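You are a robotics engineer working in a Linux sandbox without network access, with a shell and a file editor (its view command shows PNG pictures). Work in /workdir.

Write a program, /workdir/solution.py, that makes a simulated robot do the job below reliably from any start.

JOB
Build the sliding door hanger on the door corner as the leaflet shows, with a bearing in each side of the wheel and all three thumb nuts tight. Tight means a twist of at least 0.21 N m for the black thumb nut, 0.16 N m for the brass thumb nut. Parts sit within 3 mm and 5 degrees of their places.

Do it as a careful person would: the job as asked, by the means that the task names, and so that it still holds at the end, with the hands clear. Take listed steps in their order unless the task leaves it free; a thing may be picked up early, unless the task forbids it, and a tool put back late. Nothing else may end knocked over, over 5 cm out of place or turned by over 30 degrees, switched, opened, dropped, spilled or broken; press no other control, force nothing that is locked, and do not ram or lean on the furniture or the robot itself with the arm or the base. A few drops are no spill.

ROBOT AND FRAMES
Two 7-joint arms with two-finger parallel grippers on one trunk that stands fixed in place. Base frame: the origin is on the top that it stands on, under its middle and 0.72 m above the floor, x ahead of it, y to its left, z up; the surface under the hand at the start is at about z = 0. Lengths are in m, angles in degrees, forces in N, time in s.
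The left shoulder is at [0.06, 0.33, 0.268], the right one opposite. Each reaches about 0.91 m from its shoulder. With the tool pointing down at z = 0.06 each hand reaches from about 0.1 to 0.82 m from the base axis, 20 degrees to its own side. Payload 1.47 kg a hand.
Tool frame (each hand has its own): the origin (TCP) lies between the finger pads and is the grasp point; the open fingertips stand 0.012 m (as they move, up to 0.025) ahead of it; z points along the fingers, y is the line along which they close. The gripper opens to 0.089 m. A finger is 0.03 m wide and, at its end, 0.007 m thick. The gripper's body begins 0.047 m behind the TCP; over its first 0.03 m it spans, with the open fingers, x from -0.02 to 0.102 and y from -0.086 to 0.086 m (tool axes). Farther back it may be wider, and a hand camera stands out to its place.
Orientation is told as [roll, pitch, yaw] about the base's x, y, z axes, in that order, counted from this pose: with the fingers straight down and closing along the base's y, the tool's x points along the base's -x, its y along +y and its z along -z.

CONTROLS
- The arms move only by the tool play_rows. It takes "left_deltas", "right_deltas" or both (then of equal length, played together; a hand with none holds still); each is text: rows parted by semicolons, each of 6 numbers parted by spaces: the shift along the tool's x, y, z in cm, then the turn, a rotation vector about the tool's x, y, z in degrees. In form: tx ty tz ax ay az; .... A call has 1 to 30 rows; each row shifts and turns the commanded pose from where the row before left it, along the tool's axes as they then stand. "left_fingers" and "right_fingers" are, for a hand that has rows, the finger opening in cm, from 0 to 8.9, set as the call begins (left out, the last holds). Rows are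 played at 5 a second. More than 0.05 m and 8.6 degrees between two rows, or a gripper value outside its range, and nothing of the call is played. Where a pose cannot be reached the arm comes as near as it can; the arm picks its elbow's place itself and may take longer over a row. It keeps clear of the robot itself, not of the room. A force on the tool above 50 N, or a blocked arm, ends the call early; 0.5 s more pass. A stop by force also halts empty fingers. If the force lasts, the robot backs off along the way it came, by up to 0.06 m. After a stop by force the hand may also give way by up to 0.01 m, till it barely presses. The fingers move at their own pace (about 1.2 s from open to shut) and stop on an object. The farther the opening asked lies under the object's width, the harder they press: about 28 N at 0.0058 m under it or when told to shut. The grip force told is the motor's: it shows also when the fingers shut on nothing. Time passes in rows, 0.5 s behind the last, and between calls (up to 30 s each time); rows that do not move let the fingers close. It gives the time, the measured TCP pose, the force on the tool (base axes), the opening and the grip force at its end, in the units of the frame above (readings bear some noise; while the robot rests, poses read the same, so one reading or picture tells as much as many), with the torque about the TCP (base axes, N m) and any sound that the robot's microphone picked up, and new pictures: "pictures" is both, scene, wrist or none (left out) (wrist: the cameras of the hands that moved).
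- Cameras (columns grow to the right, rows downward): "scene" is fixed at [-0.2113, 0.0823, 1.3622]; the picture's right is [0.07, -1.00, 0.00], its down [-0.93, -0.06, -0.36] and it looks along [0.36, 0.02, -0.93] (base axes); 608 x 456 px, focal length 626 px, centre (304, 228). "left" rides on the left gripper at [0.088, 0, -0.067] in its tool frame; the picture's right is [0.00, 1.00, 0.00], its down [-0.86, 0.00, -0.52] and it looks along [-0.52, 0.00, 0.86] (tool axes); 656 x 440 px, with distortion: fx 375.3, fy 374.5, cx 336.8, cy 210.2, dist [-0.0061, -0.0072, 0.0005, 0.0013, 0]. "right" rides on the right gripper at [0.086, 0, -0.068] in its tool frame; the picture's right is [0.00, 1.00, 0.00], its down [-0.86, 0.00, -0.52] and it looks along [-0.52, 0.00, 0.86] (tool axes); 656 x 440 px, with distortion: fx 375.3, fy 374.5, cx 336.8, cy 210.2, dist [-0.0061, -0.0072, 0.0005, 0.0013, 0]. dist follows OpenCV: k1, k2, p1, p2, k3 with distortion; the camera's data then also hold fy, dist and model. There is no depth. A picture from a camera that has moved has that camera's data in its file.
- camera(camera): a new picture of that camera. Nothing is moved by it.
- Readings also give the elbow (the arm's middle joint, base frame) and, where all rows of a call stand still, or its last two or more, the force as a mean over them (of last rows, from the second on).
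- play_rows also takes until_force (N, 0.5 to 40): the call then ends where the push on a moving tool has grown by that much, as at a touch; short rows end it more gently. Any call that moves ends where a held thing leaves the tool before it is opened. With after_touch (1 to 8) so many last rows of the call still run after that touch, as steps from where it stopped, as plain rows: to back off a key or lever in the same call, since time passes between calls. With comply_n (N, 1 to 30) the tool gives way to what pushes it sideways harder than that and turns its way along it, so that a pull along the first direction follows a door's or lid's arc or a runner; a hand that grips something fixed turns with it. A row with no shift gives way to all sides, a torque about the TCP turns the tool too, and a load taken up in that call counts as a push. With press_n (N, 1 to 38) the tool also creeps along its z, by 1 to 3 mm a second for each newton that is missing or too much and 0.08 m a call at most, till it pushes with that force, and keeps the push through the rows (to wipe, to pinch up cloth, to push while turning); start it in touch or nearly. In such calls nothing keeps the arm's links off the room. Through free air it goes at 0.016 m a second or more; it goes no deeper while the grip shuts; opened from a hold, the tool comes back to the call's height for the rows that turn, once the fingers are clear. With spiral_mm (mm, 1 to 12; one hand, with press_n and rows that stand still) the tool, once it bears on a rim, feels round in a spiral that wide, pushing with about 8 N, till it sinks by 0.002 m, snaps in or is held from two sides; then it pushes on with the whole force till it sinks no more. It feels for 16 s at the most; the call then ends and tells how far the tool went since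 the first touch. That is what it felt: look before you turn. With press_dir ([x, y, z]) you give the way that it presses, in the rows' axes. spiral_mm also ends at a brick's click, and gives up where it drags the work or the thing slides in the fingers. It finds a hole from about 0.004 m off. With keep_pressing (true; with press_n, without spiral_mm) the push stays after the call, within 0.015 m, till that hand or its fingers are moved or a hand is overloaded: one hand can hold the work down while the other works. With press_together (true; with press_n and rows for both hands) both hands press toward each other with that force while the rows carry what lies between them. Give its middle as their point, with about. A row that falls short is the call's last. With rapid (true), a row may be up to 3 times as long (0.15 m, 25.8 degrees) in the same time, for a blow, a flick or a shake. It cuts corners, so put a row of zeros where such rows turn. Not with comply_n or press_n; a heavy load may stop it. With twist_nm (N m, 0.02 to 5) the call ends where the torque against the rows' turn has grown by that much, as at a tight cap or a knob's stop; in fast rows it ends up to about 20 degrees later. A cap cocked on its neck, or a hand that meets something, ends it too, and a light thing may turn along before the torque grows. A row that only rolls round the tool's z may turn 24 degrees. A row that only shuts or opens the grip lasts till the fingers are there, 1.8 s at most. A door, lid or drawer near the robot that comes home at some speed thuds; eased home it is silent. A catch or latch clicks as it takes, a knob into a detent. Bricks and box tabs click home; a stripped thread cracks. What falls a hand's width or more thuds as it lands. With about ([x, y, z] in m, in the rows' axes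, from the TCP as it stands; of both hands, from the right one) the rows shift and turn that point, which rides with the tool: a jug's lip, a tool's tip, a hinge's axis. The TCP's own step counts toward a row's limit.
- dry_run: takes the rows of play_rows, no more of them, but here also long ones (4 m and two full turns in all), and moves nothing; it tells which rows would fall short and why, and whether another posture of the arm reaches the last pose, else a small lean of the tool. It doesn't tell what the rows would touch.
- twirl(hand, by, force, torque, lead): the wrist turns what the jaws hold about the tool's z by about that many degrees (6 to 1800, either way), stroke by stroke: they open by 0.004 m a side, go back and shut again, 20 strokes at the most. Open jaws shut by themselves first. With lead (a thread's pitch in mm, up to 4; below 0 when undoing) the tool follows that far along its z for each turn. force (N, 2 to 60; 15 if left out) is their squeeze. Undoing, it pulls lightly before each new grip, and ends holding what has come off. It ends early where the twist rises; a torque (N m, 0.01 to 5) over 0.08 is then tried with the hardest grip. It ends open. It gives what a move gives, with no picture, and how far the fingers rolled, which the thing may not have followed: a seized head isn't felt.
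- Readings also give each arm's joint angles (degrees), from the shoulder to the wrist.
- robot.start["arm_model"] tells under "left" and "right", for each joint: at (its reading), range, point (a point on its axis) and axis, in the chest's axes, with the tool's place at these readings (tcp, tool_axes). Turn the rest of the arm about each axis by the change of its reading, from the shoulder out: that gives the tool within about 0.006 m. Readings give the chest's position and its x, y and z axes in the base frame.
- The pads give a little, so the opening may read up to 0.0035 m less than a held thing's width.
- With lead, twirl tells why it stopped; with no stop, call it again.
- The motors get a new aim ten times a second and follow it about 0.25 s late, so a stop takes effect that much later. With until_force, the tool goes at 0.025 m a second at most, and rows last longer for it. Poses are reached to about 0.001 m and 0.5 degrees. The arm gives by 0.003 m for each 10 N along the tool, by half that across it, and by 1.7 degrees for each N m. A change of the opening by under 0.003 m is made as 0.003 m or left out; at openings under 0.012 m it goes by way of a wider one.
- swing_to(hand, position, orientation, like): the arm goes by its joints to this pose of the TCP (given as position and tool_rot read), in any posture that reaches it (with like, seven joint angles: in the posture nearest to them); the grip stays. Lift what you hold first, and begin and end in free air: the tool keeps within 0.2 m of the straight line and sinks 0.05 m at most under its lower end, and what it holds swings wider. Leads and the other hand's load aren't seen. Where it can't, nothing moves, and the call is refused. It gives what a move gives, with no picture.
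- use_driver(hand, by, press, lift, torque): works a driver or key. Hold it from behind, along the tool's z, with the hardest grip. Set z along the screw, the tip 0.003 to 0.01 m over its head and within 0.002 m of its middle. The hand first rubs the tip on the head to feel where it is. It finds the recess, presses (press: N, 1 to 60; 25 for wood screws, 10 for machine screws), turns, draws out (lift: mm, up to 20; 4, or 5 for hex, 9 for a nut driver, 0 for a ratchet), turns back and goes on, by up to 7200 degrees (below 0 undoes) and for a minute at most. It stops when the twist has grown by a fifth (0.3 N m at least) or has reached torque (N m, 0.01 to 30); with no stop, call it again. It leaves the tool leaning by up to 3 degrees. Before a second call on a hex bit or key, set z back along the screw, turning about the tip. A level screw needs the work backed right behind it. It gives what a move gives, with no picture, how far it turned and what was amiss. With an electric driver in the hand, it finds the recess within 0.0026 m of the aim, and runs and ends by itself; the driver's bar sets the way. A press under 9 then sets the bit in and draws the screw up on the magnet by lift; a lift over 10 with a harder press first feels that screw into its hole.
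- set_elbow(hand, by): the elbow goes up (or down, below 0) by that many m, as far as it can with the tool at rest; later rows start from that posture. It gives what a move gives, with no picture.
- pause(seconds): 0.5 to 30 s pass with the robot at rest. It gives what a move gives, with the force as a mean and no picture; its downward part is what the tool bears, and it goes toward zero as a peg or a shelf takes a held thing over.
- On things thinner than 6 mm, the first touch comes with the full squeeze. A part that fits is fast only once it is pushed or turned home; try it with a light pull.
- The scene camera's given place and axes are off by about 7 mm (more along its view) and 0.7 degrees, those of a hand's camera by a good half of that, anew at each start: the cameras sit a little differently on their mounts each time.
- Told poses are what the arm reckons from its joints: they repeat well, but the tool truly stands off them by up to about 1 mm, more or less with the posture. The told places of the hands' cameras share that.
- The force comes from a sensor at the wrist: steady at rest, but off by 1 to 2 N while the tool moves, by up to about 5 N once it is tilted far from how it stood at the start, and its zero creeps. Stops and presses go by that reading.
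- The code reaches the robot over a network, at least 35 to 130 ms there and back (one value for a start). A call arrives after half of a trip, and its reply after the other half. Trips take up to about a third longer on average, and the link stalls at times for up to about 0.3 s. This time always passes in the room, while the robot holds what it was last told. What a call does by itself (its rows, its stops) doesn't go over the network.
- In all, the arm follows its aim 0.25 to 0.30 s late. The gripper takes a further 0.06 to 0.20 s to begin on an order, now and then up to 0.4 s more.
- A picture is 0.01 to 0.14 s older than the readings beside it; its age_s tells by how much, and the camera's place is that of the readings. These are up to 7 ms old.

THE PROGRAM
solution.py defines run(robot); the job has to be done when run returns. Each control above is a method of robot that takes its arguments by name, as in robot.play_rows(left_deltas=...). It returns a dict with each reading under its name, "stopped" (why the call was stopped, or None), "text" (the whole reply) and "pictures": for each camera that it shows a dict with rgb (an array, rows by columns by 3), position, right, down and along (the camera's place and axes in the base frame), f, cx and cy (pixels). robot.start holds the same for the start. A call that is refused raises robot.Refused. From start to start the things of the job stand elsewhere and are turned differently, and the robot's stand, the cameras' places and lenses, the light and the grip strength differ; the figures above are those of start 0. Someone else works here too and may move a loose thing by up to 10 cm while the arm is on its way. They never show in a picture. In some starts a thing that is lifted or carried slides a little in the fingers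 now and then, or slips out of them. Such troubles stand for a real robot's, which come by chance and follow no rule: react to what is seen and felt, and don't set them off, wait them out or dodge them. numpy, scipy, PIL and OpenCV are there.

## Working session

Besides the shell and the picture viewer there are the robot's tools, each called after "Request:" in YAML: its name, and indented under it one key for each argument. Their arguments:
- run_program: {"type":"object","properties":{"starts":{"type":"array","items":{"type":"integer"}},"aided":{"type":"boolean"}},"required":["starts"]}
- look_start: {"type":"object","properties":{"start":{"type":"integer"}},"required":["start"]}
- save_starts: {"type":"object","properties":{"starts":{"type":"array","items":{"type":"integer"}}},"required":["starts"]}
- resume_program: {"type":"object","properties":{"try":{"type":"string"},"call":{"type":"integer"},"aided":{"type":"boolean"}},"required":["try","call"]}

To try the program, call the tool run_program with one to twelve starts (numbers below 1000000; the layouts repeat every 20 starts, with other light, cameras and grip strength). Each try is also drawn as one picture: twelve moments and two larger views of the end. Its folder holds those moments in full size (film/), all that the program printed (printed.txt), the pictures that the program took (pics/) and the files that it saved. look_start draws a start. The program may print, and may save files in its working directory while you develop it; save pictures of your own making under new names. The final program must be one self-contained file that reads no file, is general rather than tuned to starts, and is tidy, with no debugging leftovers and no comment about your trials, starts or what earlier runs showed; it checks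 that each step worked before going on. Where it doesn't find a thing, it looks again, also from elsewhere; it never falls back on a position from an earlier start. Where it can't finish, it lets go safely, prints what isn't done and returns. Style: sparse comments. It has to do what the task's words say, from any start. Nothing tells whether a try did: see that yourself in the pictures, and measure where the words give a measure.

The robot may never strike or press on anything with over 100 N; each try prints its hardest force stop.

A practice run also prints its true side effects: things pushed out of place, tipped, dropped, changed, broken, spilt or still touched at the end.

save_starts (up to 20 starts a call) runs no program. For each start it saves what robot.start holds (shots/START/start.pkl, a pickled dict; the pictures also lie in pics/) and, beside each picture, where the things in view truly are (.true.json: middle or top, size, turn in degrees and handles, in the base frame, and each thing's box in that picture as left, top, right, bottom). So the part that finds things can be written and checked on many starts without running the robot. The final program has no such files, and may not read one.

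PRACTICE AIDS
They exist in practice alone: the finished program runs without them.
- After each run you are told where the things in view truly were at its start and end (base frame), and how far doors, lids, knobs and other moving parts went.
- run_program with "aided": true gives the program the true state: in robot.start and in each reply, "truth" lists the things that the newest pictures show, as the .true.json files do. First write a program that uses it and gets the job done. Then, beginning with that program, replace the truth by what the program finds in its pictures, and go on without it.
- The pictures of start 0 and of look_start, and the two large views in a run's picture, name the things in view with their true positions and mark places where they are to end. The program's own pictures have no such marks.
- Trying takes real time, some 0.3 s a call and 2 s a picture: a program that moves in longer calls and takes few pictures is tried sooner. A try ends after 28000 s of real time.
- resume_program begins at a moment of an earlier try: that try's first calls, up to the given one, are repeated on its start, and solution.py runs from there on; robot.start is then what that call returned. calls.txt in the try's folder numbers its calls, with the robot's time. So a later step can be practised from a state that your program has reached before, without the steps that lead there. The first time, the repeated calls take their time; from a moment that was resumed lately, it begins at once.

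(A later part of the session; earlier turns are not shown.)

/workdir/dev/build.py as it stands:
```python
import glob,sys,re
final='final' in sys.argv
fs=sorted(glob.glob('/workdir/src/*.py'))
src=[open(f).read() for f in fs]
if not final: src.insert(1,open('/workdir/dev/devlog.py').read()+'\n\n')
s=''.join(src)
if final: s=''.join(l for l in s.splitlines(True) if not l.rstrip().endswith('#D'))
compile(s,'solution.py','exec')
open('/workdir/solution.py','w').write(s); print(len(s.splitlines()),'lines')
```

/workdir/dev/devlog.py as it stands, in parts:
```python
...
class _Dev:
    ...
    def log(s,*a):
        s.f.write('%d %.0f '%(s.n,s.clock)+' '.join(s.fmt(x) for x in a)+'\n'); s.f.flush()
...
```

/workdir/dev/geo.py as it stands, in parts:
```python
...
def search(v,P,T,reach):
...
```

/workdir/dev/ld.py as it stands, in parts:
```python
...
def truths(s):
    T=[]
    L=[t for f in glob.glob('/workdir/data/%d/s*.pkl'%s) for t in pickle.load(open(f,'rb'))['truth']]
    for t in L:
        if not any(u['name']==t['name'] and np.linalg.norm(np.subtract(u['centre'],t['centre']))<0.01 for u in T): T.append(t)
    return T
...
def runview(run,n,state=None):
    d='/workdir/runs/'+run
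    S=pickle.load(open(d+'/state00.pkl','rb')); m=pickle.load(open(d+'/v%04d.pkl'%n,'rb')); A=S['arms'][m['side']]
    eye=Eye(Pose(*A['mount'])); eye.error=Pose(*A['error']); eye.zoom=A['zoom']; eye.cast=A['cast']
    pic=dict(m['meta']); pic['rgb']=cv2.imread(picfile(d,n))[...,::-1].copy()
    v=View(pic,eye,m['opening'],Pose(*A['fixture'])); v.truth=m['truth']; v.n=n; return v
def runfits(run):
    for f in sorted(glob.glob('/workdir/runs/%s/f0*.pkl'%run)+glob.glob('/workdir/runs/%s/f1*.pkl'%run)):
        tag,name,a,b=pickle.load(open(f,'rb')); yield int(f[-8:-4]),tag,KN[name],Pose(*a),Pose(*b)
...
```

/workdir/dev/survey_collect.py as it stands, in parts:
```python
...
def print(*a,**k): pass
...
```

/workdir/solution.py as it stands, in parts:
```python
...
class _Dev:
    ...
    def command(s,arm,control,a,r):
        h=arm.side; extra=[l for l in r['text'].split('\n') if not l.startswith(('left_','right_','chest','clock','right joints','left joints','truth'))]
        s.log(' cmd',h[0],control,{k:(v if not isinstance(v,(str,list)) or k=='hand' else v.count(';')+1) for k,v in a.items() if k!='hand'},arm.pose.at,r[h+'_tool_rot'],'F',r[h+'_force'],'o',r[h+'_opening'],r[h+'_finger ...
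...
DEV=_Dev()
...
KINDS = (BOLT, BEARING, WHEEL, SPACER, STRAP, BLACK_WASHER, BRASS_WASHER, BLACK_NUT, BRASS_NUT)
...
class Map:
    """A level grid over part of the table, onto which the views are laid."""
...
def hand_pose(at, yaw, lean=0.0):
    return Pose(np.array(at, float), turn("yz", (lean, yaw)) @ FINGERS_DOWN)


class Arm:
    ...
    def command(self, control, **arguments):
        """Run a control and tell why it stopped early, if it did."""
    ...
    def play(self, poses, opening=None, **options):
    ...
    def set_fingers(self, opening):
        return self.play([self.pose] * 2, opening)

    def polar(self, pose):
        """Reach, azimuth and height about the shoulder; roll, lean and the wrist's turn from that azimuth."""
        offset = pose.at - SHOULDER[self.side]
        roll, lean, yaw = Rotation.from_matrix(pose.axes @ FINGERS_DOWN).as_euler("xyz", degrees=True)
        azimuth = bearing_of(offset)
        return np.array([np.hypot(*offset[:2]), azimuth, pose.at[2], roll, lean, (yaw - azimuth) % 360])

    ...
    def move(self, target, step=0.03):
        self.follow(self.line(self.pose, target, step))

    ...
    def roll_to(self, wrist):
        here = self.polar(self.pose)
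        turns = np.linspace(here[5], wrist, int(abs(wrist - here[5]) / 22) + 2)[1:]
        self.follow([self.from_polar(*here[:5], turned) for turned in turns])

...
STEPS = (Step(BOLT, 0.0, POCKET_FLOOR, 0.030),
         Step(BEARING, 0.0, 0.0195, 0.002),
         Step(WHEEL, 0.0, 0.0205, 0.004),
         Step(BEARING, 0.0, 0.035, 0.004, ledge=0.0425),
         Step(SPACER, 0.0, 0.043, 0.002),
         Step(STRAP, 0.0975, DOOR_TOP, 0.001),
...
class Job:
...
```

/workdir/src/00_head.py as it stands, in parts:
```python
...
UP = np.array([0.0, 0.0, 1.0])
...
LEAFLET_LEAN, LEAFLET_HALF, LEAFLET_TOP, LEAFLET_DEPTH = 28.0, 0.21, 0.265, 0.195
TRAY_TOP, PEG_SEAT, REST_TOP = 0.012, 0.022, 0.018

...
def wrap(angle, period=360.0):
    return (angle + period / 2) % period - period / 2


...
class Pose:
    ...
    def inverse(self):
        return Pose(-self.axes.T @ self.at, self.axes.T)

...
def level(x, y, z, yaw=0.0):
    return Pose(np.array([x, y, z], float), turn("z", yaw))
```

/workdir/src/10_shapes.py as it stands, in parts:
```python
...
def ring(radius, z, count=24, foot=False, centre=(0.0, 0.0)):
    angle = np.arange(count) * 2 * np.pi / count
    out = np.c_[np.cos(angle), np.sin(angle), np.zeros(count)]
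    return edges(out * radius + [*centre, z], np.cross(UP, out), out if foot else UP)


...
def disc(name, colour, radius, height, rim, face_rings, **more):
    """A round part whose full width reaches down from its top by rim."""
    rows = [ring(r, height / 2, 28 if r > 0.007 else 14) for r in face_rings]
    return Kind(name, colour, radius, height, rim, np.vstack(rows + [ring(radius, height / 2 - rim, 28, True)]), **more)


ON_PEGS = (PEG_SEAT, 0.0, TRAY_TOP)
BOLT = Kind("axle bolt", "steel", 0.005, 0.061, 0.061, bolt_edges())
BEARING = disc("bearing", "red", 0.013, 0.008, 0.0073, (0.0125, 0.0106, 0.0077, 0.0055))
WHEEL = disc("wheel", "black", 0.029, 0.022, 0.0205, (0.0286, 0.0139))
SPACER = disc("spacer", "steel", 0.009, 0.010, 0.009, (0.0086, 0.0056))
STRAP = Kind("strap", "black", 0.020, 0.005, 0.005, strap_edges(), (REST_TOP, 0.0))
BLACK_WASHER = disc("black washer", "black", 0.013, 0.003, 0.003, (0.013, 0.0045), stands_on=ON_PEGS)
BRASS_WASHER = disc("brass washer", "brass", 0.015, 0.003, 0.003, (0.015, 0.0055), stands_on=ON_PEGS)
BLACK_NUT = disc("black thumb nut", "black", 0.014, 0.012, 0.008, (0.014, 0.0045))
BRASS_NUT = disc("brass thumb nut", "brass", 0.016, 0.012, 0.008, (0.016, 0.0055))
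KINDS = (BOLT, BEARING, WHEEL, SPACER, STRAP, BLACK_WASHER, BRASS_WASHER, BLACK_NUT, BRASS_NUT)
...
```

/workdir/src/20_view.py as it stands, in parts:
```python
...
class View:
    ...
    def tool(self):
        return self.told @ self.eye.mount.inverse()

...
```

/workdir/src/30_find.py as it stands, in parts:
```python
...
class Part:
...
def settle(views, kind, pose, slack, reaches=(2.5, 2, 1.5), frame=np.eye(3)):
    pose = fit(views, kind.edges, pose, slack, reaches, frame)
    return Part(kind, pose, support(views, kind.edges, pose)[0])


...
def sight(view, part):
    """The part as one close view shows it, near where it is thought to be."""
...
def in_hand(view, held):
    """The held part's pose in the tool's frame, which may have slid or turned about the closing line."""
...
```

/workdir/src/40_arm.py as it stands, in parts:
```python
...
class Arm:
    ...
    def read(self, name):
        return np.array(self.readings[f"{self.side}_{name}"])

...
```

View /workdir/tmp/a.png

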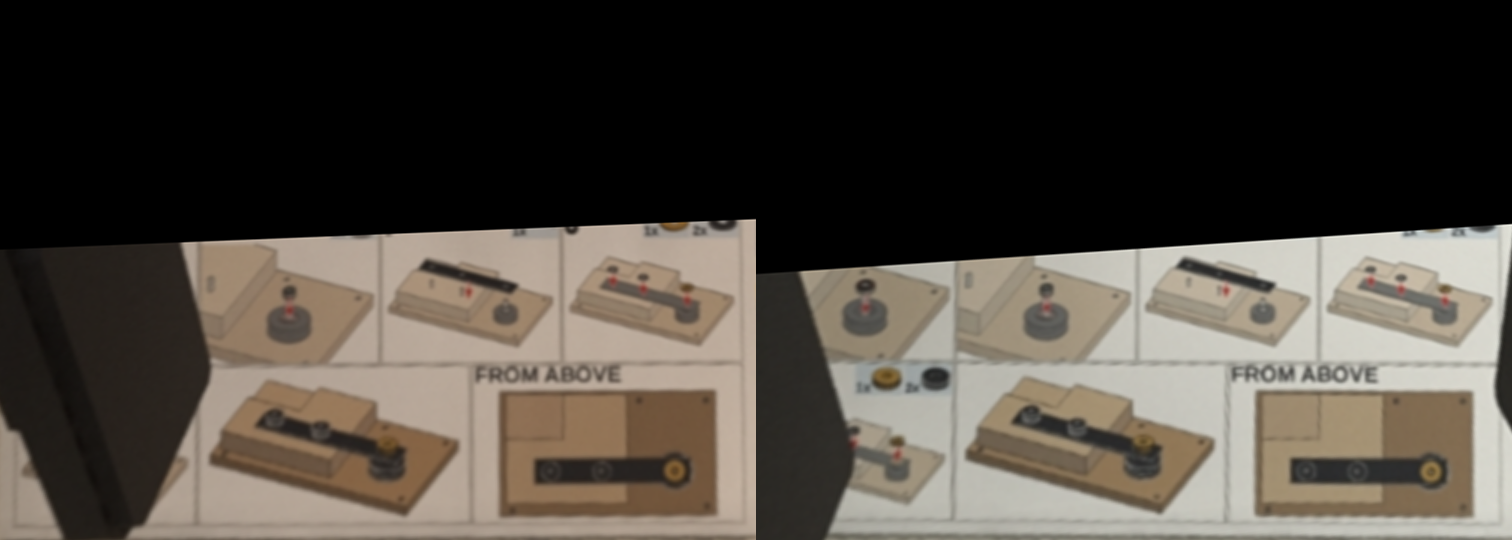

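```bash
cd /workdir && grep -h ' held ' runs/016*/log.txt | awk '{$1="";$2="";print}' | sort -k2,3 -s | cut -c1-110 | awk 'NR%1==0' | grep 'black washer\|bolt' ; sed -n '/DONE 5/,/SETBACK/p' runs/016_start100/log.txt | cut -c1-200 | head; grep -h 'entry black washer\|above black washer' runs/016*/log.txt | cut -c1-100 | head -40
```

```text
  held axle bolt v79 score 0.61 moved [-0.7, -0.0, -0.0] tilt 0.3 err [-1.1 -1.3 -0.9] tilt 0 dyaw 0.5
  held axle bolt v95 score 0.51 moved [-0.7, 0.0, -0.0] tilt 0.5 err [-0.4 -0.5 -0. ] tilt 0 dyaw 0.3
  held axle bolt v97 score 0.45 moved [-0.1, -0.0, -0.0] tilt 0.2 err [-0.8 -0.6 0.3] tilt 0 dyaw 0.6
  held axle bolt v78 score 0.37 moved [-0.4, 0.0, -0.0] tilt 0.6 err [-0.4 1.1 0.2] tilt 0 dyaw -2.5
  held axle bolt v80 score 0.46 moved [-0.5, 0.0, 0.0] tilt 0.3 err [ 0.7 0.9 -0.1] tilt 1 dyaw -1.7
  held axle bolt v78 score 0.49 moved [-0.2, -0.0, 0.0] tilt 0.6 err [-1.3 -0. 1.8] tilt 0 dyaw 1.0
  held axle bolt v80 score 0.43 moved [0.3, 0.0, 0.0] tilt 0.1 err [-1.2 -0.9 1.9] tilt 0 dyaw 1.8
  held axle bolt v79 score 0.52 moved [-0.7, 0.0, -0.0] tilt 0.5 err [-0.5 -0.3 -0.9] tilt 1 dyaw 3.3
  held axle bolt v95 score 0.42 moved [-0.4, 0.0, -0.0] tilt 0.7 err [0.4 0.2 0.4] tilt 0 dyaw 1.1
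  held axle bolt v97 score 0.42 moved [0.1, 0.0, 0.0] tilt 0.4 err [ 1. 0. -0.5] tilt 1 dyaw 0.1
  held axle bolt v79 score 0.50 moved [-0.1, -0.0, -0.0] tilt 0.4 err [ 0.1 -0.7 0.2] tilt 0 dyaw -0.5
  held axle bolt v81 score 0.49 moved [0.0, 0.0, -0.0] tilt 0.1 err [ 0.2 0.4 -0.3] tilt 0 dyaw 0.9
  held axle bolt v79 score 0.38 moved [-0.2, 0.0, -0.0] tilt 0.5 err [ 0.1 0.2 -1.5] tilt 0 dyaw -1.8
  held axle bolt v95 score 0.43 moved [-1.0, -0.0, 0.0] tilt 0.6 err [ 0.1 -0.2 -0.4] tilt 0 dyaw 0.4
  held axle bolt v97 score 0.45 moved [0.3, -0.0, 0.0] tilt 0.2 err [-0.2 0.5 -0. ] tilt 0 dyaw 5.5
  held black washer v212 score 0.71 moved [-0.8, -0.0, -0.0] tilt 0.0 err [-1.6 -0.7 -1.4] tilt 1
  held black washer v214 score 0.75 moved [-0.0, 0.0, 0.0] tilt 0.2 err [-2.2 -0.4 -0.7] tilt 1
  held black washer v234 score 0.69 moved [-0.4, 0.1, -0.0] tilt 0.2 err [-1.1 -0.8 -0.8] tilt 0
  held black washer v236 score 0.75 moved [-0.3, 0.0, 0.0] tilt 0.4 err [-1.7 -0.8 -0.7] tilt 1
  held black washer v228 score 0.75 moved [-0.5, -0.0, 0.0] tilt 0.2 err [-0.4 -0.2 -0.9] tilt 0
  held black washer v230 score 0.72 moved [0.0, 0.0, 0.0] tilt 0.1 err [ 0.3 0.2 -0.1] tilt 0
  held black washer v249 score 0.75 moved [-0.1, 0.0, 0.0] tilt 0.4 err [-0.4 -0.2 -0.2] tilt 1
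  held black washer v251 score 0.76 moved [-0.5, -0.0, -0.0] tilt 0.3 err [-0.6 -0.1 -0.3] tilt 1
  held black washer v230 score 0.64 moved [-0.3, 0.0, 0.0] tilt 0.4 err [-0.9 -0.1 -0.4] tilt 1
  held black washer v232 score 0.64 moved [-0.4, 0.0, 0.0] tilt 0.2 err [-0.2 -0.1 -0.8] tilt 0
  held black washer v249 score 0.69 moved [-0.4, 0.0, 0.0] tilt 0.4 err [-0.7 -0.4 -0.8] tilt 1
  held black washer v251 score 0.69 moved [-0.4, 0.0, 0.0] tilt 0.3 err [-0.4 -0.1 -0.5] tilt 1
  held black washer v247 score 0.76 moved [-0.1, 0.0, 0.0] tilt 0.2 err [-1.3 0.2 0. ] tilt 1
  held black washer v264 score 0.74 moved [0.1, 0.0, 0.0] tilt 0.4 err [-1. -0. -0.6] tilt 0
  held black washer v266 score 0.76 moved [0.1, 0.0, 0.0] tilt 0.1 err [-1.2 0.1 0.2] tilt 0
  held black washer v286 score 0.74 moved [-0.1, 0.0, 0.0] tilt 0.1 err [-1.1 0.3 -0.2] tilt 1
  held black washer v303 score 0.74 moved [-0.2, 0.1, 0.0] tilt 0.3 err [-1.5 0.3 -0.1] tilt 0
  held black washer v305 score 0.76 moved [-0.3, 0.0, 0.0] tilt 0.3 err [-2.2 0.3 -0.9] tilt 0
  held black washer v235 score 0.62 moved [-0.3, -0.0, 0.0] tilt 0.3 err [-1.1 -0.6 -0.6] tilt 0
  held black washer v237 score 0.64 moved [0.2, 0.0, 0.0] tilt 0.3 err [-0.5 -0.2 -0.3] tilt 1
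  held black washer v253 score 0.62 moved [-0.4, 0.0, 0.0] tilt 0.2 err [-0.7 -0.7 -0.4] tilt 0
  held black washer v255 score 0.68 moved [-1.1, 0.1, -0.0] tilt 0.2 err [-2.3 -0.3 -1.2] tilt 0
185 331 DONE 5 spacer real 520
185 331 SETBACK strap no hand can get at it
215 356 above black washer off [0.0007 0.0000 -0.0007] -0.0519
216 358 entry black washer under -0.0004 off [0.0007 -0.0005]
217 360 entry black washer under -0.0008 off [0.0007 0.0000]
237 395 above black washer off [0.0004 0.0001 -0.0000] 0.0471
238 396 entry black washer under 0.0001 off [0.0010 -0.0000]
239 398 entry black washer under -0.0001 off [0.0005 -0.0005]
231 388 above black washer off [0.0000 0.0008 0.0008] -0.2360
232 390 entry black washer under 0.0004 off [0.0004 0.0000]
233 392 entry black washer under -0.0004 off [0.0008 -0.0002]
252 434 above black washer off [0.0001 0.0003 -0.0002] 0.2647
253 435 entry black washer under -0.0000 off [-0.0002 0.0003]
254 437 entry black washer under -0.0005 off [0.0002 0.0000]
233 400 above black washer off [-0.0000 -0.0004 -0.0001] -0.0515
234 402 entry black washer under 0.0009 off [0.0004 -0.0006]
235 404 entry black washer under 0.0007 off [0.0008 -0.0001]
252 432 above black washer off [-0.0002 0.0003 0.0008] 0.1492
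253 434 entry black washer under 0.0005 off [-0.0004 -0.0000]
254 435 entry black washer under -0.0000 off [-0.0005 -0.0000]
267 449 above black washer off [-0.0002 0.0001 -0.0004] -0.0250
268 451 entry black washer under -0.0000 off [0.0009 0.0002]
269 453 entry black washer under -0.0006 off [0.0009 -0.0000]
306 523 above black washer off [-0.0004 -0.0004 -0.0002] -0.1245
307 525 entry black washer under 0.0001 off [-0.0000 -0.0006]
308 527 entry black washer under -0.0078 off [-0.0010 0.0001]
238 412 above black washer off [-0.0008 -0.0010 0.0006] -0.0265
239 415 entry black washer under -0.0048 off [-0.0002 0.0002]
256 441 above black washer off [-0.0002 -0.0003 0.0002] -0.0272
257 442 entry black washer under -0.0005 off [0.0005 -0.0005]
258 444 entry black washer under -0.0008 off [0.0009 -0.0006]
```

```bash
cd /workdir && grep -h 'dry' runs/01[3-6]*/log.txt | grep 'short' | cut -c1-220 | head -20; grep -n 'torque' runs/015_start101/calls.txt | head -5 | cut -c1-300; tail -3 runs/016_start103/calls.txt | cut -c1-300
```

```text
72 122 dry left [0.1647 -0.1839 0.0551] [0.0000 0.0000 178.5] left hand would fall short: row 15 (row 15: the arm would meet the other arm; short by 0.011 m and 1.0 degrees; another posture of the arm reaches the
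73 122 dry left [0.1647 -0.1839 0.0551] [0.0000 0.0000 188.5] left hand would fall short: row 15, 16, 17 (row 15: the arm would meet the other arm; short by 0.015 m and 1.0 degrees; another posture of the arm rea
74 122 dry left [0.1647 -0.1839 0.0551] [0.0000 0.0000 168.5] left hand would fall short: row 15 (row 15: the arm would meet the other arm; short by 0.005 m and 1.0 degrees; another posture of the arm reaches the
75 122 dry left [0.1647 -0.1839 0.0551] [0.0000 0.0000 198.5] left hand would fall short: row 15, 16, 17 (row 15: the arm would meet the other arm; short by 0.017 m and 2.0 degrees; another posture of the arm rea
76 122 dry left [0.1647 -0.1839 0.0551] [0.0000 0.0000 158.5] left hand would fall short: row 14, 15 (row 14: the arm would meet the other arm; short by 0.019 m and 3.0 degrees; another posture of the arm reaches
77 122 dry left [0.1647 -0.1839 0.0551] [0.0000 0.0000 208.5] left hand would fall short: row 15, 16, 17 (row 15: the arm would meet the other arm; short by 0.028 m and 2.0 degrees; another posture of the arm rea
78 122 dry left [0.1647 -0.1839 0.0551] [0.0000 0.0000 148.5] left hand would fall short: row 14, 15, 16 (row 14: the arm would meet the other arm; short by 0.034 m and 5.0 degrees; another posture of the arm rea
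79 122 dry left [0.1647 -0.1839 0.0551] [0.0000 0.0000 218.5] left hand would fall short: row 14, 15, 16 (row 14: the arm would meet the other arm; short by 0.028 m and 2.0 degrees; another posture of the arm rea
80 122 dry left [0.1647 -0.1839 0.0551] [0.0000 0.0000 138.5] left hand would fall short: row 14, 15, 16 (row 14: the arm would meet the other arm; short by 0.01 m and 1.0 degrees; another posture of the arm reac
81 122 dry left [0.1647 -0.1839 0.0551] [0.0000 0.0000 228.5] left hand would fall short: row 15, 16, 17 (row 15: the arm would meet the other arm; short by 0.021 m and 1.0 degrees; another posture of the arm rea
82 122 dry left [0.1647 -0.1839 0.0551] [0.0000 0.0000 128.5] left hand would fall short: row 14, 15, 16, 17 (row 14: the arm would meet the other arm; short by 0.022 m and 3.0 degrees; another posture of the arm
83 122 dry left [0.1647 -0.1839 0.0551] [0.0000 0.0000 238.5] left hand would fall short: row 14, 15, 16 (row 14: the arm would meet the other arm; short by 0.012 m and 1.0 degrees; another posture of the arm rea
84 122 dry left [0.1647 -0.1839 0.0551] [0.0000 0.0000 118.5] left hand would fall short: row 14, 15, 16, 17 (row 14: the arm would meet the other arm; short by 0.03 m and 5.0 degrees; another posture of the arm 
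85 122 dry left [0.1647 -0.1839 0.0551] [0.0000 0.0000 248.5] left hand would fall short: row 15, 16, 17 (row 15: the arm would meet the other arm; short by 0.008 m and 0.0 degrees; another posture of the arm rea
86 122 dry left [0.1647 -0.1839 0.0551] [0.0000 0.0000 108.5] left hand would fall short: row 14, 15, 16, 17 (row 14: the arm would meet the other arm; short by 0.03 m and 5.0 degrees; another posture of the arm 
87 122 dry left [0.1647 -0.1839 0.0551] [0.0000 0.0000 258.5] left hand would fall short: row 15 (row 15: the arm would meet the other arm; short by 0.005 m and 0.0 degrees; another posture of the arm reaches the
88 122 dry left [0.1647 -0.1839 0.0551] [0.0000 0.0000 98.5] left hand would fall short: row 14, 15, 16 (row 14: the arm would meet the other arm; short by 0.07 m and 13.0 degrees; another posture of the arm rea
89 122 dry left [0.1647 -0.1839 0.0551] [0.0000 0.0000 268.5] left hand would fall short: row 15 (row 15: the arm would meet the other arm; short by 0.01 m and 0.0 degrees; another posture of the arm reaches the 
90 122 dry left [0.1647 -0.1839 0.0551] [0.0000 0.0000 88.5] left hand would fall short: row 14, 15 (row 14: the arm would meet the other arm; short by 0.018 m and 4.0 degrees; another posture of the arm reaches
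91 122 dry left [0.1647 -0.1839 0.0551] [0.0000 0.0000 278.5] left hand would fall short: row 14, 15, 16 (row 14: the arm would meet the other arm; short by 0.018 m and 0.0 degrees; another posture of the arm rea
339 1041.6 s play_rows
340 1041.6 s camera
341 1048.4 s play_rows
```

```bash
cd /workdir && cat tmp/v3.py; cat > tmp/h1.py <<'E'
import re,glob,sys,numpy as np,collections
D=collections.defaultdict(list)
for f in sorted(glob.glob('/workdir/runs/%s*/log.txt'%sys.argv[1])):
    L=open(f).read().split('\n')
    for i,l in enumerate(L):
        m=re.search(r' held (.*) v\d+ score (\S+) moved (\[.*?\]) tilt \S+ err \[(.*?)\]',l)
        if m and ' above ' in ''.join(L[i+1:i+3]):
            D[m[1]].append([float(x) for x in m[4].split()]+[eval(m[3])[0]])
np.set_printoptions(precision=2,suppress=True)
for k,v in D.items(): print(k,len(v),np.mean(v,0),np.std(v,0))
E
python tmp/h1.py 01[36]; python tmp/v3.py 016_start107 held 'black washer' 'brass washer'
```

```text
exec(open('/workdir/dev/ld.py').read())
run=sys.argv[1]; tag=sys.argv[2]; ims=[]
for name in sys.argv[3:]:
    F=[f for f in runfits(run) if f[1]==tag and f[2].name==name][:2]
    ims+=[crop(runview(run,f[0]),f[2],f[3],label='%d %s'%(f[0],f[1])) for f in F]
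sheet(ims,4)
axle bolt 6 [-0.05  0.05  0.22  0.02] [0.78 0.63 0.79 0.27]
bearing 12 [0.12 0.37 0.48 0.03] [0.91 0.38 0.45 0.04]
wheel 6 [0.23 0.37 0.08 0.02] [0.88 0.51 0.32 0.04]
spacer 6 [ 0.12  0.37  0.35 -0.1 ] [0.74 0.62 0.46 0.13]
strap 5 [-0.02  0.48  0.   -0.02] [0.77 0.7  0.4  0.12]
brass washer 5 [-0.66 -0.36 -0.08 -0.24] [0.37 0.5  0.18 0.05]
black washer 10 [-1.1  -0.14 -0.53 -0.27] [0.9  0.3  0.39 0.36]
black thumb nut 10 [-0.13 -0.    0.15 -0.11] [1.08 0.57 0.46 0.12]
brass thumb nut 5 [-0.2  -0.02  0.4  -0.14] [0.86 0.27 0.59 0.17]
```

View /workdir/tmp/a.png

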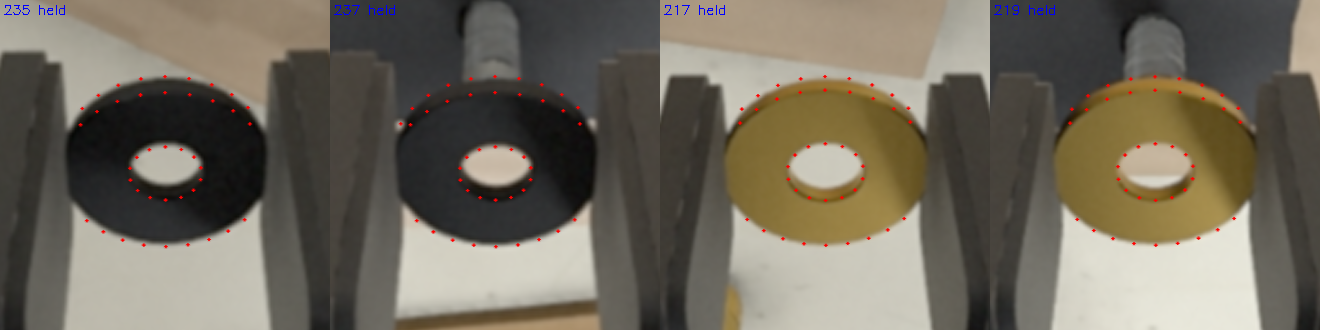

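```bash
cd /workdir && grep -h ' lower .*washer' runs/01[36]*/log.txt | cut -c1-100; cat tmp/r1.py
```

```text
198 331 lower brass washer short -0.0012 off [-0.0003 -0.0000]
219 365 lower black washer short 0.0057 off [-0.0012 0.0003]
220 367 lower black washer short 0.0056 off [-0.0012 0.0003]
241 406 lower black washer short 0.0052 off [0.0017 0.0000]
242 408 lower black washer short 0.0050 off [0.0015 0.0001]
215 365 lower brass washer short -0.0001 off [0.0001 -0.0003]
236 412 lower black washer short 0.0003 off [-0.0054 0.0000]
255 440 lower black washer short -0.0000 off [-0.0007 0.0001]
217 375 lower brass washer short -0.0003 off [-0.0003 -0.0005]
236 409 lower black washer short 0.0002 off [-0.0016 -0.0007]
255 440 lower black washer short 0.0001 off [-0.0009 -0.0002]
233 396 lower brass washer short -0.0007 off [-0.0001 0.0001]
271 469 lower black washer short 0.0057 off [-0.0008 0.0000]
272 470 lower black washer short 0.0057 off [-0.0005 -0.0002]
309 529 lower black washer short 0.0022 off [-0.0009 -0.0000]
310 531 lower black washer short -0.0008 off [-0.0003 -0.0003]
222 387 lower brass washer short -0.0004 off [0.0001 -0.0007]
240 418 lower black washer short 0.0000 off [0.0001 -0.0003]
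260 458 lower black washer short 0.0021 off [0.0020 -0.0004]
261 460 lower black washer short 0.0021 off [0.0020 -0.0004]
exec(open('/workdir/dev/ld.py').read())
from collections import defaultdict
R=defaultdict(list); D=defaultdict(list)
for run in sorted(glob.glob('/workdir/runs/016*')):
    run=run.split('/')[-1]; last=None
    for n,tag,kind,pose,old in runfits(run):
        if tag=='held' and last=='confirm':
            v=runview(run,n); D[kind.name].append(v.tool.axes.T@(pose.at-old.at)*1e3)
        last=tag
        if tag=='seated' or kind in(STRAP,BOLT): continue
        v=runview(run,n); v.fixture=None
        E=kind.edges; key=np.c_[np.hypot(E[:,0],E[:,1]),E[:,2]].round(4)
        for r,z in np.unique(key,axis=0):
            M=E[(key==[r,z]).all(1)]; pts,found,ac,con=v.nearest_edges(M,pose,2.5)
            if not len(pts): continue
            out=pts-pose([0,0,z]); out/=np.linalg.norm(out,axis=1,keepdims=True)
            g=((v.project(pts+1e-3*out)-v.project(pts))*ac).sum(1); res=((found-v.project(pts))*ac).sum(1)/g
            side=out@v.tool.axes[:,0]
            for nm,m in(('near',side>0.6),('side',abs(side)<0.6),('far',side<-0.6)):
                R[kind.name,tag,r,z,nm]+=list(zip(res[m],con[m]))
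keys=sorted({k[:4] for k in R})
for k in keys:
    print(k[0][:13].ljust(13),k[1][:4],'r%.1f z%.1f'%(k[2]*1e3,k[3]*1e3),' '.join('%s %+.2f(c%.2f)'%(nm,*np.median(R[k+(nm,)],axis=0)) for nm in('near','side','far') if R[k+(nm,)]))
for k in D: print(k,np.round(np.array(D[k])[:,0],1))
```

```bash
cd /workdir && python - <<'E'
import re
p='src/10_shapes.py'; s=open(p).read()
s=s.replace('''ON_PEGS = (PEG_SEAT, 0.0, TRAY_TOP)
''','''def washer(name, colour, radius, bore):
    """A thin disc, through which the lower rim of its bore shows."""
    kind = disc(name, colour, radius, 0.003, 0.003, (radius, bore), stands_on=(PEG_SEAT, 0.0, TRAY_TOP))
    kind.edges = np.vstack([kind.edges, ring(bore, -0.0015, 14, foot=True) * [1, 1, 1, 1, 1, 1, -1, -1, 1, 1]])
    return kind


''')
s=s.replace('''BLACK_WASHER = disc("black washer", "black", 0.013, 0.003, 0.003, (0.013, 0.0045), stands_on=ON_PEGS)
BRASS_WASHER = disc("brass washer", "brass", 0.015, 0.003, 0.003, (0.015, 0.0055), stands_on=ON_PEGS)''',
'''BLACK_WASHER = washer("black washer", "black", 0.01285, 0.0046)
BRASS_WASHER = washer("brass washer", "brass", 0.01485, 0.0056)''')
s=s.replace("(0.0125, 0.0106, 0.0077, 0.0055)","(0.01235, 0.0107, 0.0077, 0.00565)").replace("(0.0286, 0.0139)","(0.0286, 0.0142)")
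s=s.replace("0.014, 0.012, 0.008, (0.014","0.014, 0.012, 0.0083, (0.014").replace("0.016, 0.012, 0.008, (0.016","0.016, 0.012, 0.0083, (0.016")
open(p,'w').write(s)
E
cat > tmp/h2.py <<'E'
exec(open('/workdir/dev/ld.py').read())
from collections import defaultdict
D=defaultdict(list)
for run in sorted(glob.glob('/workdir/runs/016*')):
    run=run.split('/')[-1]
    for n,tag,kind,pose,old in runfits(run):
        if 'washer' not in kind.name or tag=='seated': continue
        v=runview(run,n); v.fixture=None
        if tag=='held': s=in_hand(v,Part(kind,v.tool.inverse()@old,0)); new=v.tool@s.pose
        else: s=sight(v,Part(kind,old,0)); new=s.pose
        t=min([t for t in v.truth if t['name']==kind.name],key=lambda t:np.linalg.norm(pose.at-t['centre']))
        free=settle([v],kind,new,[.003,.003,.003,0,0,0])
        D[kind.name,tag].append(np.r_[v.tool.axes.T@(new.at-pose.at)*1e3,v.tool.axes.T@(new.at-t['centre'])*1e3,s.score,v.tool.axes.T@(free.pose.at-new.at)*1e3])
for k,v in D.items(): print(k,len(v),np.mean(v,0),np.std(v,0))
E
python tmp/h2.py; python tmp/r1.py | grep washer
```

```text
('brass washer', 'confirm') 12 [ 0.09 -0.   -0.1  -0.09  0.11  0.21  0.74 -0.42 -0.01  0.83] [0.08 0.03 0.08 0.53 0.45 0.25 0.05 0.48 0.03 0.97]
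('brass washer', 'held') 11 [-0.02 -0.01 -0.03 -0.68  0.11  0.08  0.79  0.    0.04  0.  ] [0.08 0.04 0.01 0.49 0.69 0.23 0.03 0.22 0.04 0.24]
('black washer', 'confirm') 24 [ 0.07  0.   -0.18 -0.49  0.02  0.59  0.73  0.11  0.01 -0.2 ] [0.08 0.02 0.06 0.56 0.41 0.19 0.04 0.15 0.01 0.3 ]
('black washer', 'held') 22 [ 0.02  0.02 -0.02 -1.02  0.16  0.52  0.78 -0.07  0.05  0.06] [0.08 0.02 0.01 0.68 0.32 0.37 0.04 0.44 0.02 0.46]
black washer  conf r4.6 z-1.5 side -0.06(c0.31) far +0.12(c0.41)
black washer  conf r4.6 z1.5 near -0.12(c0.33) side -0.02(c0.34) far -0.38(c0.44)
black washer  conf r12.8 z-1.5 near +0.01(c0.35) side +0.03(c0.43)
black washer  conf r12.8 z1.5 near +0.15(c0.23) side +0.15(c0.48) far +0.00(c0.57)
black washer  conf r12.9 z-1.5 near -0.00(c0.35) side +0.08(c0.39)
black washer  conf r12.9 z1.5 near +0.34(c0.23) side +0.13(c0.48) far +0.02(c0.58)
black washer  held r4.6 z-1.5 side -0.22(c0.68) far +0.11(c0.86)
black washer  held r4.6 z1.5 near +0.10(c0.84) side -0.13(c0.42) far +0.02(c0.35)
black washer  held r12.8 z-1.5 near +0.06(c0.71) side +0.07(c0.75)
black washer  held r12.8 z1.5 near +0.01(c0.20) side +0.57(c0.60) far -0.07(c0.84)
black washer  held r12.9 z-1.5 near +0.16(c0.79)
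black washer  held r12.9 z1.5 near +0.03(c0.30) far +0.07(c0.87)
brass washer  conf r5.6 z-1.5 side +0.24(c0.47) far +0.02(c0.30)
brass washer  conf r5.6 z1.5 near -0.06(c0.50) side -0.09(c0.53) far -0.13(c0.51)
brass washer  conf r14.8 z-1.5 near +0.01(c0.25) side -0.13(c0.16)
brass washer  conf r14.8 z1.5 near +0.04(c0.19) side -0.02(c0.15) far -0.09(c0.14)
brass washer  conf r14.9 z-1.5 near -0.01(c0.23) side -0.09(c0.19)
brass washer  conf r14.9 z1.5 near +0.15(c0.19) side -0.02(c0.14) far -0.09(c0.16)
brass washer  held r5.6 z-1.5 side -0.16(c0.35) far +0.14(c0.47)
brass washer  held r5.6 z1.5 near -0.02(c0.44) side -0.16(c0.40) far +0.08(c0.44)
brass washer  held r14.8 z-1.5 near +0.01(c0.38) side +0.05(c0.68)
brass washer  held r14.8 z1.5 near +0.13(c0.27) side -0.09(c0.15) far -0.00(c0.40)
brass washer  held r14.9 z-1.5 near +0.06(c0.39)
brass washer  held r14.9 z1.5 near -0.09(c0.40) far +0.01(c0.49)
brass washer [ 0.  -0.3 -0.3 -0.4 -0.  -0.1]
black washer [-0.8 -0.4 -0.5 -0.1 -0.3 -0.4 -0.1  0.1 -0.1 -0.2 -0.3 -0.4]
```

```bash
cd /workdir && cat > tmp/h3.py <<'E'
exec(open('/workdir/dev/ld.py').read())
from collections import Counter
C=Counter()
for s in range(100,120):
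    for t in truths(s):
        if 'washer' in t['name'] or 'strap' in t['name'] or 'nut' in t['name']: C[t['name'],t['centre'][2],tuple(t.get('size',()))]+=1
for k in sorted(C): print(k,C[k])
E
python tmp/h3.py | cut -c1-100 | head -40
```

```text
('black thumb nut', 0.006, (0.028, 0.028, 0.012)) 37
('black thumb nut', 0.012, (0.028, 0.028, 0.012)) 1
('black thumb nut', 0.018, (0.028, 0.028, 0.012)) 2
('black washer', 0.024, (0.026, 0.026, 0.003)) 40
('brass thumb nut', 0.006, (0.032, 0.032, 0.012)) 14
('brass thumb nut', 0.018, (0.032, 0.032, 0.012)) 6
('brass washer', 0.024, (0.03, 0.03, 0.003)) 20
('hanger strap', 0.021, (0.245, 0.04, 0.005)) 20
('strap rest', 0.009, (0.186, 0.07, 0.018)) 20
('washer board', 0.014, (0.18, 0.15, 0.028)) 20
```

```bash
cd /workdir && grep -h ' entry ' runs/01[36]*/log.txt | grep -v 'black washer' | awk '{$1="";$2="";$3="";print}' | awk -F' under ' '{split($2,a," "); d[$1]=d[$1]" "a[1]*1000} END{for(k in d)print k,d[k]}'; grep -h ' lower ' runs/01[36]*/log.txt | awk '{$1="";$2="";$3="";print}' | awk -F' short ' '{split($2,a," "); d[$1]=d[$1]" "a[1]*1000} END{for(k in d)print k,d[k]}';  grep -h 'twirl' runs/016_start101/log.txt | cut -c1-250
```

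```text
   strap  -7.4 -7.9 -7.6 -8.9 -3.8
   bearing  -6.9 -7.6 -6.9 -1.8 -8 -7.4 -8 -8.6 -8.6 -7.2 -8.7 -8.1 -7.9 -8.1 -7.8 -7.3
   axle bolt  -5.6 -2.2 -2.6 -0.9 -1.1 -5 -3.5 -0.3 -0.5 -1.7 -5.1 -0.9 -1.1
   black thumb nut  -4.2 -0.3 -4.7 -4.2 -3.8 0.6 -3.9 -3.9 -4.1 0.4 -4.3 -3.7 -3.6
   brass washer  -8.5 -8.6 -7.5 -8.3 -8.4
   spacer  -7.1 -7.3 -8.1 -7.6 -8 -6.8
   brass thumb nut  -0.2 -3.6 -2.9 -3.1 -3.1 -2.9 -2.9 -3.2
   wheel  -6.6 -7.3 -7.7 -8.6 -8.1 -8.5 -7.1 -7.3
   strap  0.3 0.1 0.6 0.3 0.5
   bearing  0.7 -0.1 0.3 0 0.7 -0.2 0.3 0 1.2 -1 0.2 -0.1 0.4 -0.3 0.7 0
   black washer  5.7 5.6 5.2 5 0.3 0 0.2 0.1 5.7 5.7 2.2 -0.8 0 2.1 2.1
   axle bolt  -0.6 -2.6 -3.1 -1.8 0 1.5 -1 -0.1 -1.9
   brass washer  -1.2 -0.1 -0.3 -0.7 -0.4
   spacer  -0.4 0 0.6 -0.8 -0.2 -0.1
   wheel  -0.7 -0.7 -0.2 -0.3 0 -0.7 -0.6 5 -0.4
280 549  cmd r twirl {'by': 1800, 'lead': 1.25, 'torque': 0.3} [0.4008 0.0403 0.0941] [0.1, -0.5, 79.5] F [0.3, 0.0, 0.1] o 0.0411 0.1000 j [43, 16, 5, 120, -2, 43, 149]  fingers rolled: 1000.0 | strokes: 7
280 549 twirl black thumb nut above seat 0.0040 None
281 611  cmd r twirl {'by': 1800, 'lead': 1.25, 'torque': 0.3} [0.4003 0.0405 0.0918] [-0.4, -0.6, 69.4] F [0.5, 0.0, 0.4] o 0.0411 0.1000 j [48, 16, 0, 120, 0, 42, 158]  fingers rolled: 910.0 | strokes: 6
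281 611 twirl black thumb nut above seat 0.0017 None
282 668  cmd r twirl {'by': 1800, 'lead': 1.25, 'torque': 0.3} [0.4009 0.0408 0.0905] [-0.3, 0.5, -170.4] F [0.4, -0.1, 0.3] o 0.0411 0.0000 j [32, 17, 16, 120, -7, 43, 43] STOP fingers rolled: 347.0 | strokes: 7 | stopped: the twist at the wrist ros
282 668 twirl black thumb nut above seat 0.0004 the twist at the wrist rose to the torque asked for
303 765  cmd l twirl {'by': 1800, 'lead': 1.25, 'torque': 0.3} [0.3994 0.1197 0.0941] [-0.7, 0.2, -0.4] F [0.0, 0.2, 0.0] o 0.0416 0.1000 j [15, -1, 16, 142, 2, 38, -150]  fingers rolled: 1080.0 | strokes: 7
303 765 twirl black thumb nut above seat 0.0032 None
304 826  cmd l twirl {'by': 1800, 'lead': 1.25, 'torque': 0.3} [0.3995 0.1198 0.0898] [-0.4, 1.1, -0.7] F [0.2, 0.1, -0.2] o 0.0411 0.0000 j [16, 0, 16, 142, 1, 39, -150]  fingers rolled: 900.0 | strokes: 6
304 826 twirl black thumb nut above seat -0.0011 None
305 886  cmd l twirl {'by': 1800, 'lead': 1.25, 'torque': 0.3} [0.3996 0.1202 0.0870] [1.0, 0.2, 108.2] F [0.1, 0.1, -0.1] o 0.0411 0.2000 j [16, 1, 15, 142, 1, 38, -42]  fingers rolled: 420.0 | strokes: 7
305 886 twirl black thumb nut above seat -0.0039 None
306 948  cmd l twirl {'by': 1800, 'lead': 1.25, 'torque': 0.3} [0.3995 0.1191 0.0840] [0.2, 0.9, 43.1] F [-0.2, 0.1, 0.2] o 0.0411 0.1000 j [15, 1, 16, 142, 1, 37, -106]  fingers rolled: 411.0 | strokes: 8
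306 948 twirl black thumb nut above seat -0.0069 None
307 960  cmd l twirl {'by': 1800, 'lead': 1.25, 'torque': 0.3} [0.3994 0.1191 0.0839] [0.1, 0.8, 40.3] F [0.1, 0.2, -0.1] o 0.0411 0.1000 j [15, 1, 16, 142, 1, 37, -109] STOP fingers rolled: 1.0 | strokes: 2 | stopped: the twist at the wrist rose to 
307 960 twirl black thumb nut above seat -0.0070 the twist at the wrist rose to the torque asked for
326 1055  cmd l twirl {'by': 1800, 'lead': 1.5, 'torque': 0.25} [0.3999 -0.0756 0.0976] [-0.3, 0.1, -60.7] F [0.0, 0.2, 0.0] o 0.0473 0.1000 j [-3, 37, 60, 111, -38, 56, -165]  fingers rolled: 1140.0 | strokes: 7
326 1055 twirl brass thumb nut above seat 0.0075 None
327 1119  cmd l twirl {'by': 1800, 'lead': 1.5, 'torque': 0.25} [0.4000 -0.0749 0.0958] [-0.2, -0.1, -60.5] F [-0.1, 0.2, -0.1] o 0.0473 0.0000 j [0, 33, 55, 112, -34, 53, -168]  fingers rolled: 900.0 | strokes: 6
327 1119 twirl brass thumb nut above seat 0.0057 None
328 1148  cmd l twirl {'by': 1800, 'lead': 1.5, 'torque': 0.25} [0.3977 -0.0736 0.0974] [-0.3, 0.2, 52.3] F [-0.2, 0.4, 0.4] o 0.0000 22.1 j [17, 24, 35, 114, -18, 48, -65] STOP fingers rolled: 109.0 | strokes: 2 | stopped: the grip shut on nothing
328 1148 twirl brass thumb nut above seat 0.0073 the grip shut on nothing
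```

```bash
cd /workdir && sed -i 's/TRAY_TOP, PEG_SEAT, REST_TOP = 0.012, 0.022, 0.018/TRAY_TOP, PEG_SEAT, REST_TOP = 0.012, 0.0228, 0.018/' src/00_head.py && sed -n '/^28[5-9] /p;/^29[0-7] /p' runs/016_start103/log.txt | cut -c1-200; cat > dev/resume_head.py <<'E'


def restore(robot, run_name, done):
    import pickle
    S = STATE
    robot = DEV.wrap(robot)
    job = Job(robot)
    for a in job.arms:
        A = S['arms'][a.side]
        a.eye.mount, a.eye.error, a.eye.zoom, a.eye.cast, a.bias, a.fixture = Pose(*A['mount']), Pose(*A['error']), A['zoom'], A['cast'], A['bias'], Pose(*A['fixture'])
        if a.side == S['arm']: job.arm = a
    job.fixture, job.leaflet = Pose(*S['fixture']), Pose(*S['leaflet'])
    shape = Map().xy.shape[:2]
    job.wood = np.unpackbits(S['wood'])[:shape[0] * shape[1]].reshape(shape).astype(bool)
    job.loose = [Part({k.name: k for k in KINDS}[n], Pose(*p), s) for n, p, s in S['loose']]
    job.done = list(STEPS[:S['done']])
    DEV.done(job, None)
    import shutil; shutil.copy('state%02d.pkl' % len(job.done), 'state00.pkl') if job.done else None
    return job
E
cat > dev/resume.py <<'E'
# resume.py run done [body.py] : dev build that goes on from a saved state; prints the call to resume at
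import sys,pickle,subprocess,base64,zlib
run,done=sys.argv[1],int(sys.argv[2])
subprocess.run(['python','/workdir/dev/build.py'])
raw=open('/workdir/runs/%s/state%02d.pkl'%(run,done),'rb').read()
body=open(sys.argv[3]).read() if len(sys.argv)>3 else '''
def run(robot):
    restore(robot,0,0).build()
'''
open('/workdir/solution.py','a').write('\nimport base64,zlib\nSTATE=pickle.loads(zlib.decompress(base64.b64decode(%r)))\n'%base64.b64encode(zlib.compress(raw))+open('/workdir/dev/resume_head.py').read()+'\n'+body)
print('resume at call',pickle.loads(raw)['n'])
E
cat > tmp/e1.py <<'E'
def run(robot):
    job=restore(robot,0,0); step=STEPS[9]
    arm=job.arm=job.arms[0]
    def tq(tag): DEV.log(tag,'T',arm.read('torque'),'F',arm.read('force'),'wrist',arm.polar(arm.pose)[5],'o',arm.opening)
    tq('start')
    print(arm.command("twirl",hand=arm.side,by=800,lead=1.25,torque=0.15)); tq('twirled')
    at=step.pose(arm.fixture,0).at*[1,1,0]+UP*(0.065+0.025)
    arm.roll_to(230); arm.move(hand_pose(at,arm.polar(arm.pose)[[1,5]].sum()),0.001); tq('free')
    arm.set_fingers(0); tq('shut')
    for target in (0.2,0.26):
        s=arm.play([arm.pose@level(0,0,0,1.5*k) for k in range(1,30)],twist_nm=target); tq('rolled %s'%s)
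        arm.command('pause',seconds=0.5); tq('paused')
        arm.set_fingers(0.04); arm.set_fingers(0); tq('regrip')
    for i in range(10):
        arm.play([arm.pose@level(0,0,0,2.0*k) for k in range(1,3)]); tq('step')
E
python dev/resume.py 016_start103 9 tmp/e1.py
```

```text
285 492  cmd r play_rows {'right_deltas': 2, 'right_fingers': 2.0} [0.2979 -0.2607 0.0288] [0.4, 0.0, -160.0] F [-0.1, 0.4, 0.4] o 0.0275 17.9 j [0, -16, 21, 173, 14, 22, -12]  
286 494  cmd r play_rows {'right_deltas': 9} [0.2968 -0.2607 0.0896] [-0.1, 0.1, -160.0] F [-0.2, 0.4, -0.9] o 0.0273 18.8 j [1, -34, 19, 171, 16, 42, -15]  
287 494 held black thumb nut v287 score 0.59 moved [-0.5, -0.0, -0.1] tilt 0.2 err [-1.8 -0.9 -0.1] tilt 0
288 498  cmd r play_rows {'right_deltas': 13} [0.3999 0.0389 0.1163] [-0.2, -0.1, -180.0] F [-0.2, 0.5, -0.6] o 0.0273 18.3 j [10, 18, 39, 118, -15, 48, 58]  
289 498 held black thumb nut v289 score 0.63 moved [-0.3, -0.0, -0.0] tilt 0.2 err [-2.  -0.9 -0.2] tilt 0
290 501  cmd r play_rows {'right_deltas': 12} [0.3984 0.0391 0.1057] [-0.2, -0.1, -180.0] F [-0.2, 0.7, -0.2] o 0.0273 18.6 j [11, 19, 38, 119, -16, 47, 59]  
290 501 above black thumb nut off [-0.0009 0.0002 0.0001] -0.0209
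291 504  cmd r play_rows {'right_deltas': 13, 'until_force': 3} [0.3990 0.0392 0.0974] [-0.1, -0.1, 180.0] F [-0.3, 0.0, 0.4] o 0.0273 18.2 j [11, 20, 38, 119, -17, 46, 59] STOP stopped in row 11 (rig
291 504 entry black thumb nut under -0.0042 off [-0.0003 0.0002]
292 566  cmd r twirl {'by': 1800, 'lead': 1.25, 'torque': 0.3} [0.3983 0.0395 0.0935] [-0.8, -0.2, 79.9] F [0.2, 0.1, 0.1] o 0.0412 0.0000 j [43, 16, 5, 121, -3, 43, 150]  fingers rolled: 1000.0 | str
292 566 twirl black thumb nut above seat 0.0039 None
293 628  cmd r twirl {'by': 1800, 'lead': 1.25, 'torque': 0.3} [0.3985 0.0382 0.0895] [-0.5, 0.7, 69.8] F [0.0, 0.9, -0.2] o 0.0412 0.0000 j [48, 17, 0, 120, -1, 44, 158]  fingers rolled: 910.0 | stro
293 628 twirl black thumb nut above seat -0.0001 None
294 662  cmd r twirl {'by': 1800, 'lead': 1.25, 'torque': 0.3} [0.3990 0.0397 0.0881] [0.8, -0.1, -138.7] F [-0.1, 0.4, 0.0] o 0.0415 0.1000 j [28, 18, 20, 120, -10, 44, 14] STOP fingers rolled: 258.0
294 662 twirl black thumb nut above seat -0.0015 the twist at the wrist rose to the torque asked for
295 664  cmd r play_rows {'right_deltas': 2, 'right_fingers': 5.15} [0.3991 0.0397 0.0881] [0.8, -0.1, -138.7] F [-0.1, 0.5, 0.0] o 0.0516 0.0000 j [28, 18, 20, 120, -10, 44, 14]  
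296 666  cmd r play_rows {'right_deltas': 6} [0.3988 0.0406 0.1634] [0.8, -0.1, -138.7] F [0.0, 0.8, -0.1] o 0.0516 0.0000 j [27, 11, 22, 115, -6, 55, 11]  
297 666 seated black thumb nut v297 score 0.51 moved [-0.4, -0.0, -1.1] tilt 0.0 err [-2.2 -0.9 -1.1] tilt 0
297 666 DONE 10 black thumb nut real 1083
1430 lines
resume at call 258
```

Request:
resume_program:
  try: "016_start103"
  call: 293

```text
start 103: the program ran to its end; ended at 689 s after 24 calls; force stops 0; side effects: hg nut0 is still touched; picture: runs/017_start103/film.png
truly, at the start (base frame, m): axle bolt middle [0.335, -0.267, 0.03], turned 98.0 degrees; ball bearing middle [0.137, -0.007, 0.004], turned -78.0 degrees; ball bearing middle [0.491, -0.248, 0.004], turned -68.0 degrees; grooved wheel middle [0.158, -0.166, 0.011], turned 92.0 degrees; steel spacer middle [0.399, -0.414, 0.005], turned 89.0 degrees; hanger strap middle [0.271, -0.064, 0.021], turned -81.0 degrees; black washer middle [0.356, 0.369, 0.024], turned -85.0 degrees; black washer middle [0.361, 0.309, 0.024], turned -85.0 degrees; brass washer middle [0.366, 0.25, 0.024], turned -85.0 degrees; black thumb nut middle [0.18, 0.284, 0.006], turned -131.0 degrees; black thumb nut middle [0.596, 0.229, 0.006], turned 142.0 degrees; brass thumb nut middle [0.365, 0.46, 0.006], turned 43.0 degrees; washer board middle [0.401, 0.313, 0.014], turned -85.0 degrees; strap rest middle [0.271, -0.065, 0.009], turned -81.0 degrees; leaflet middle [0.679, -0.083, 0.133], turned -101.0 degrees
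truly, at the end (base frame, m): axle bolt middle [0.4, -0.075, 0.044], turned 90.0 degrees; grooved wheel middle [0.4, -0.075, 0.031], turned 43.0 degrees; hanger strap middle [0.4, 0.023, 0.056], turned -90.0 degrees; black washer middle [0.4, 0.04, 0.059], turned -104.0 degrees; black washer middle [0.4, 0.12, 0.06], turned -75.0 degrees; brass washer middle [0.4, -0.076, 0.06], turned -74.0 degrees; black thumb nut middle [0.4, 0.04, 0.067], turned -149.0 degrees; black thumb nut middle [0.596, 0.229, 0.006], turned 142.0 degrees; brass thumb nut middle [0.365, 0.46, 0.006], turned 43.0 degrees; strap rest middle [0.271, -0.065, 0.009], turned -81.0 degrees; washer board middle [0.401, 0.313, 0.014], turned -85.0 degrees; leaflet middle [0.679, -0.083, 0.133], turned -101.0 degrees; tape measure middle [0.73, 0.5, 0.033], turned -101.0 degrees
the twist at the wrist rose to the torque asked for
```

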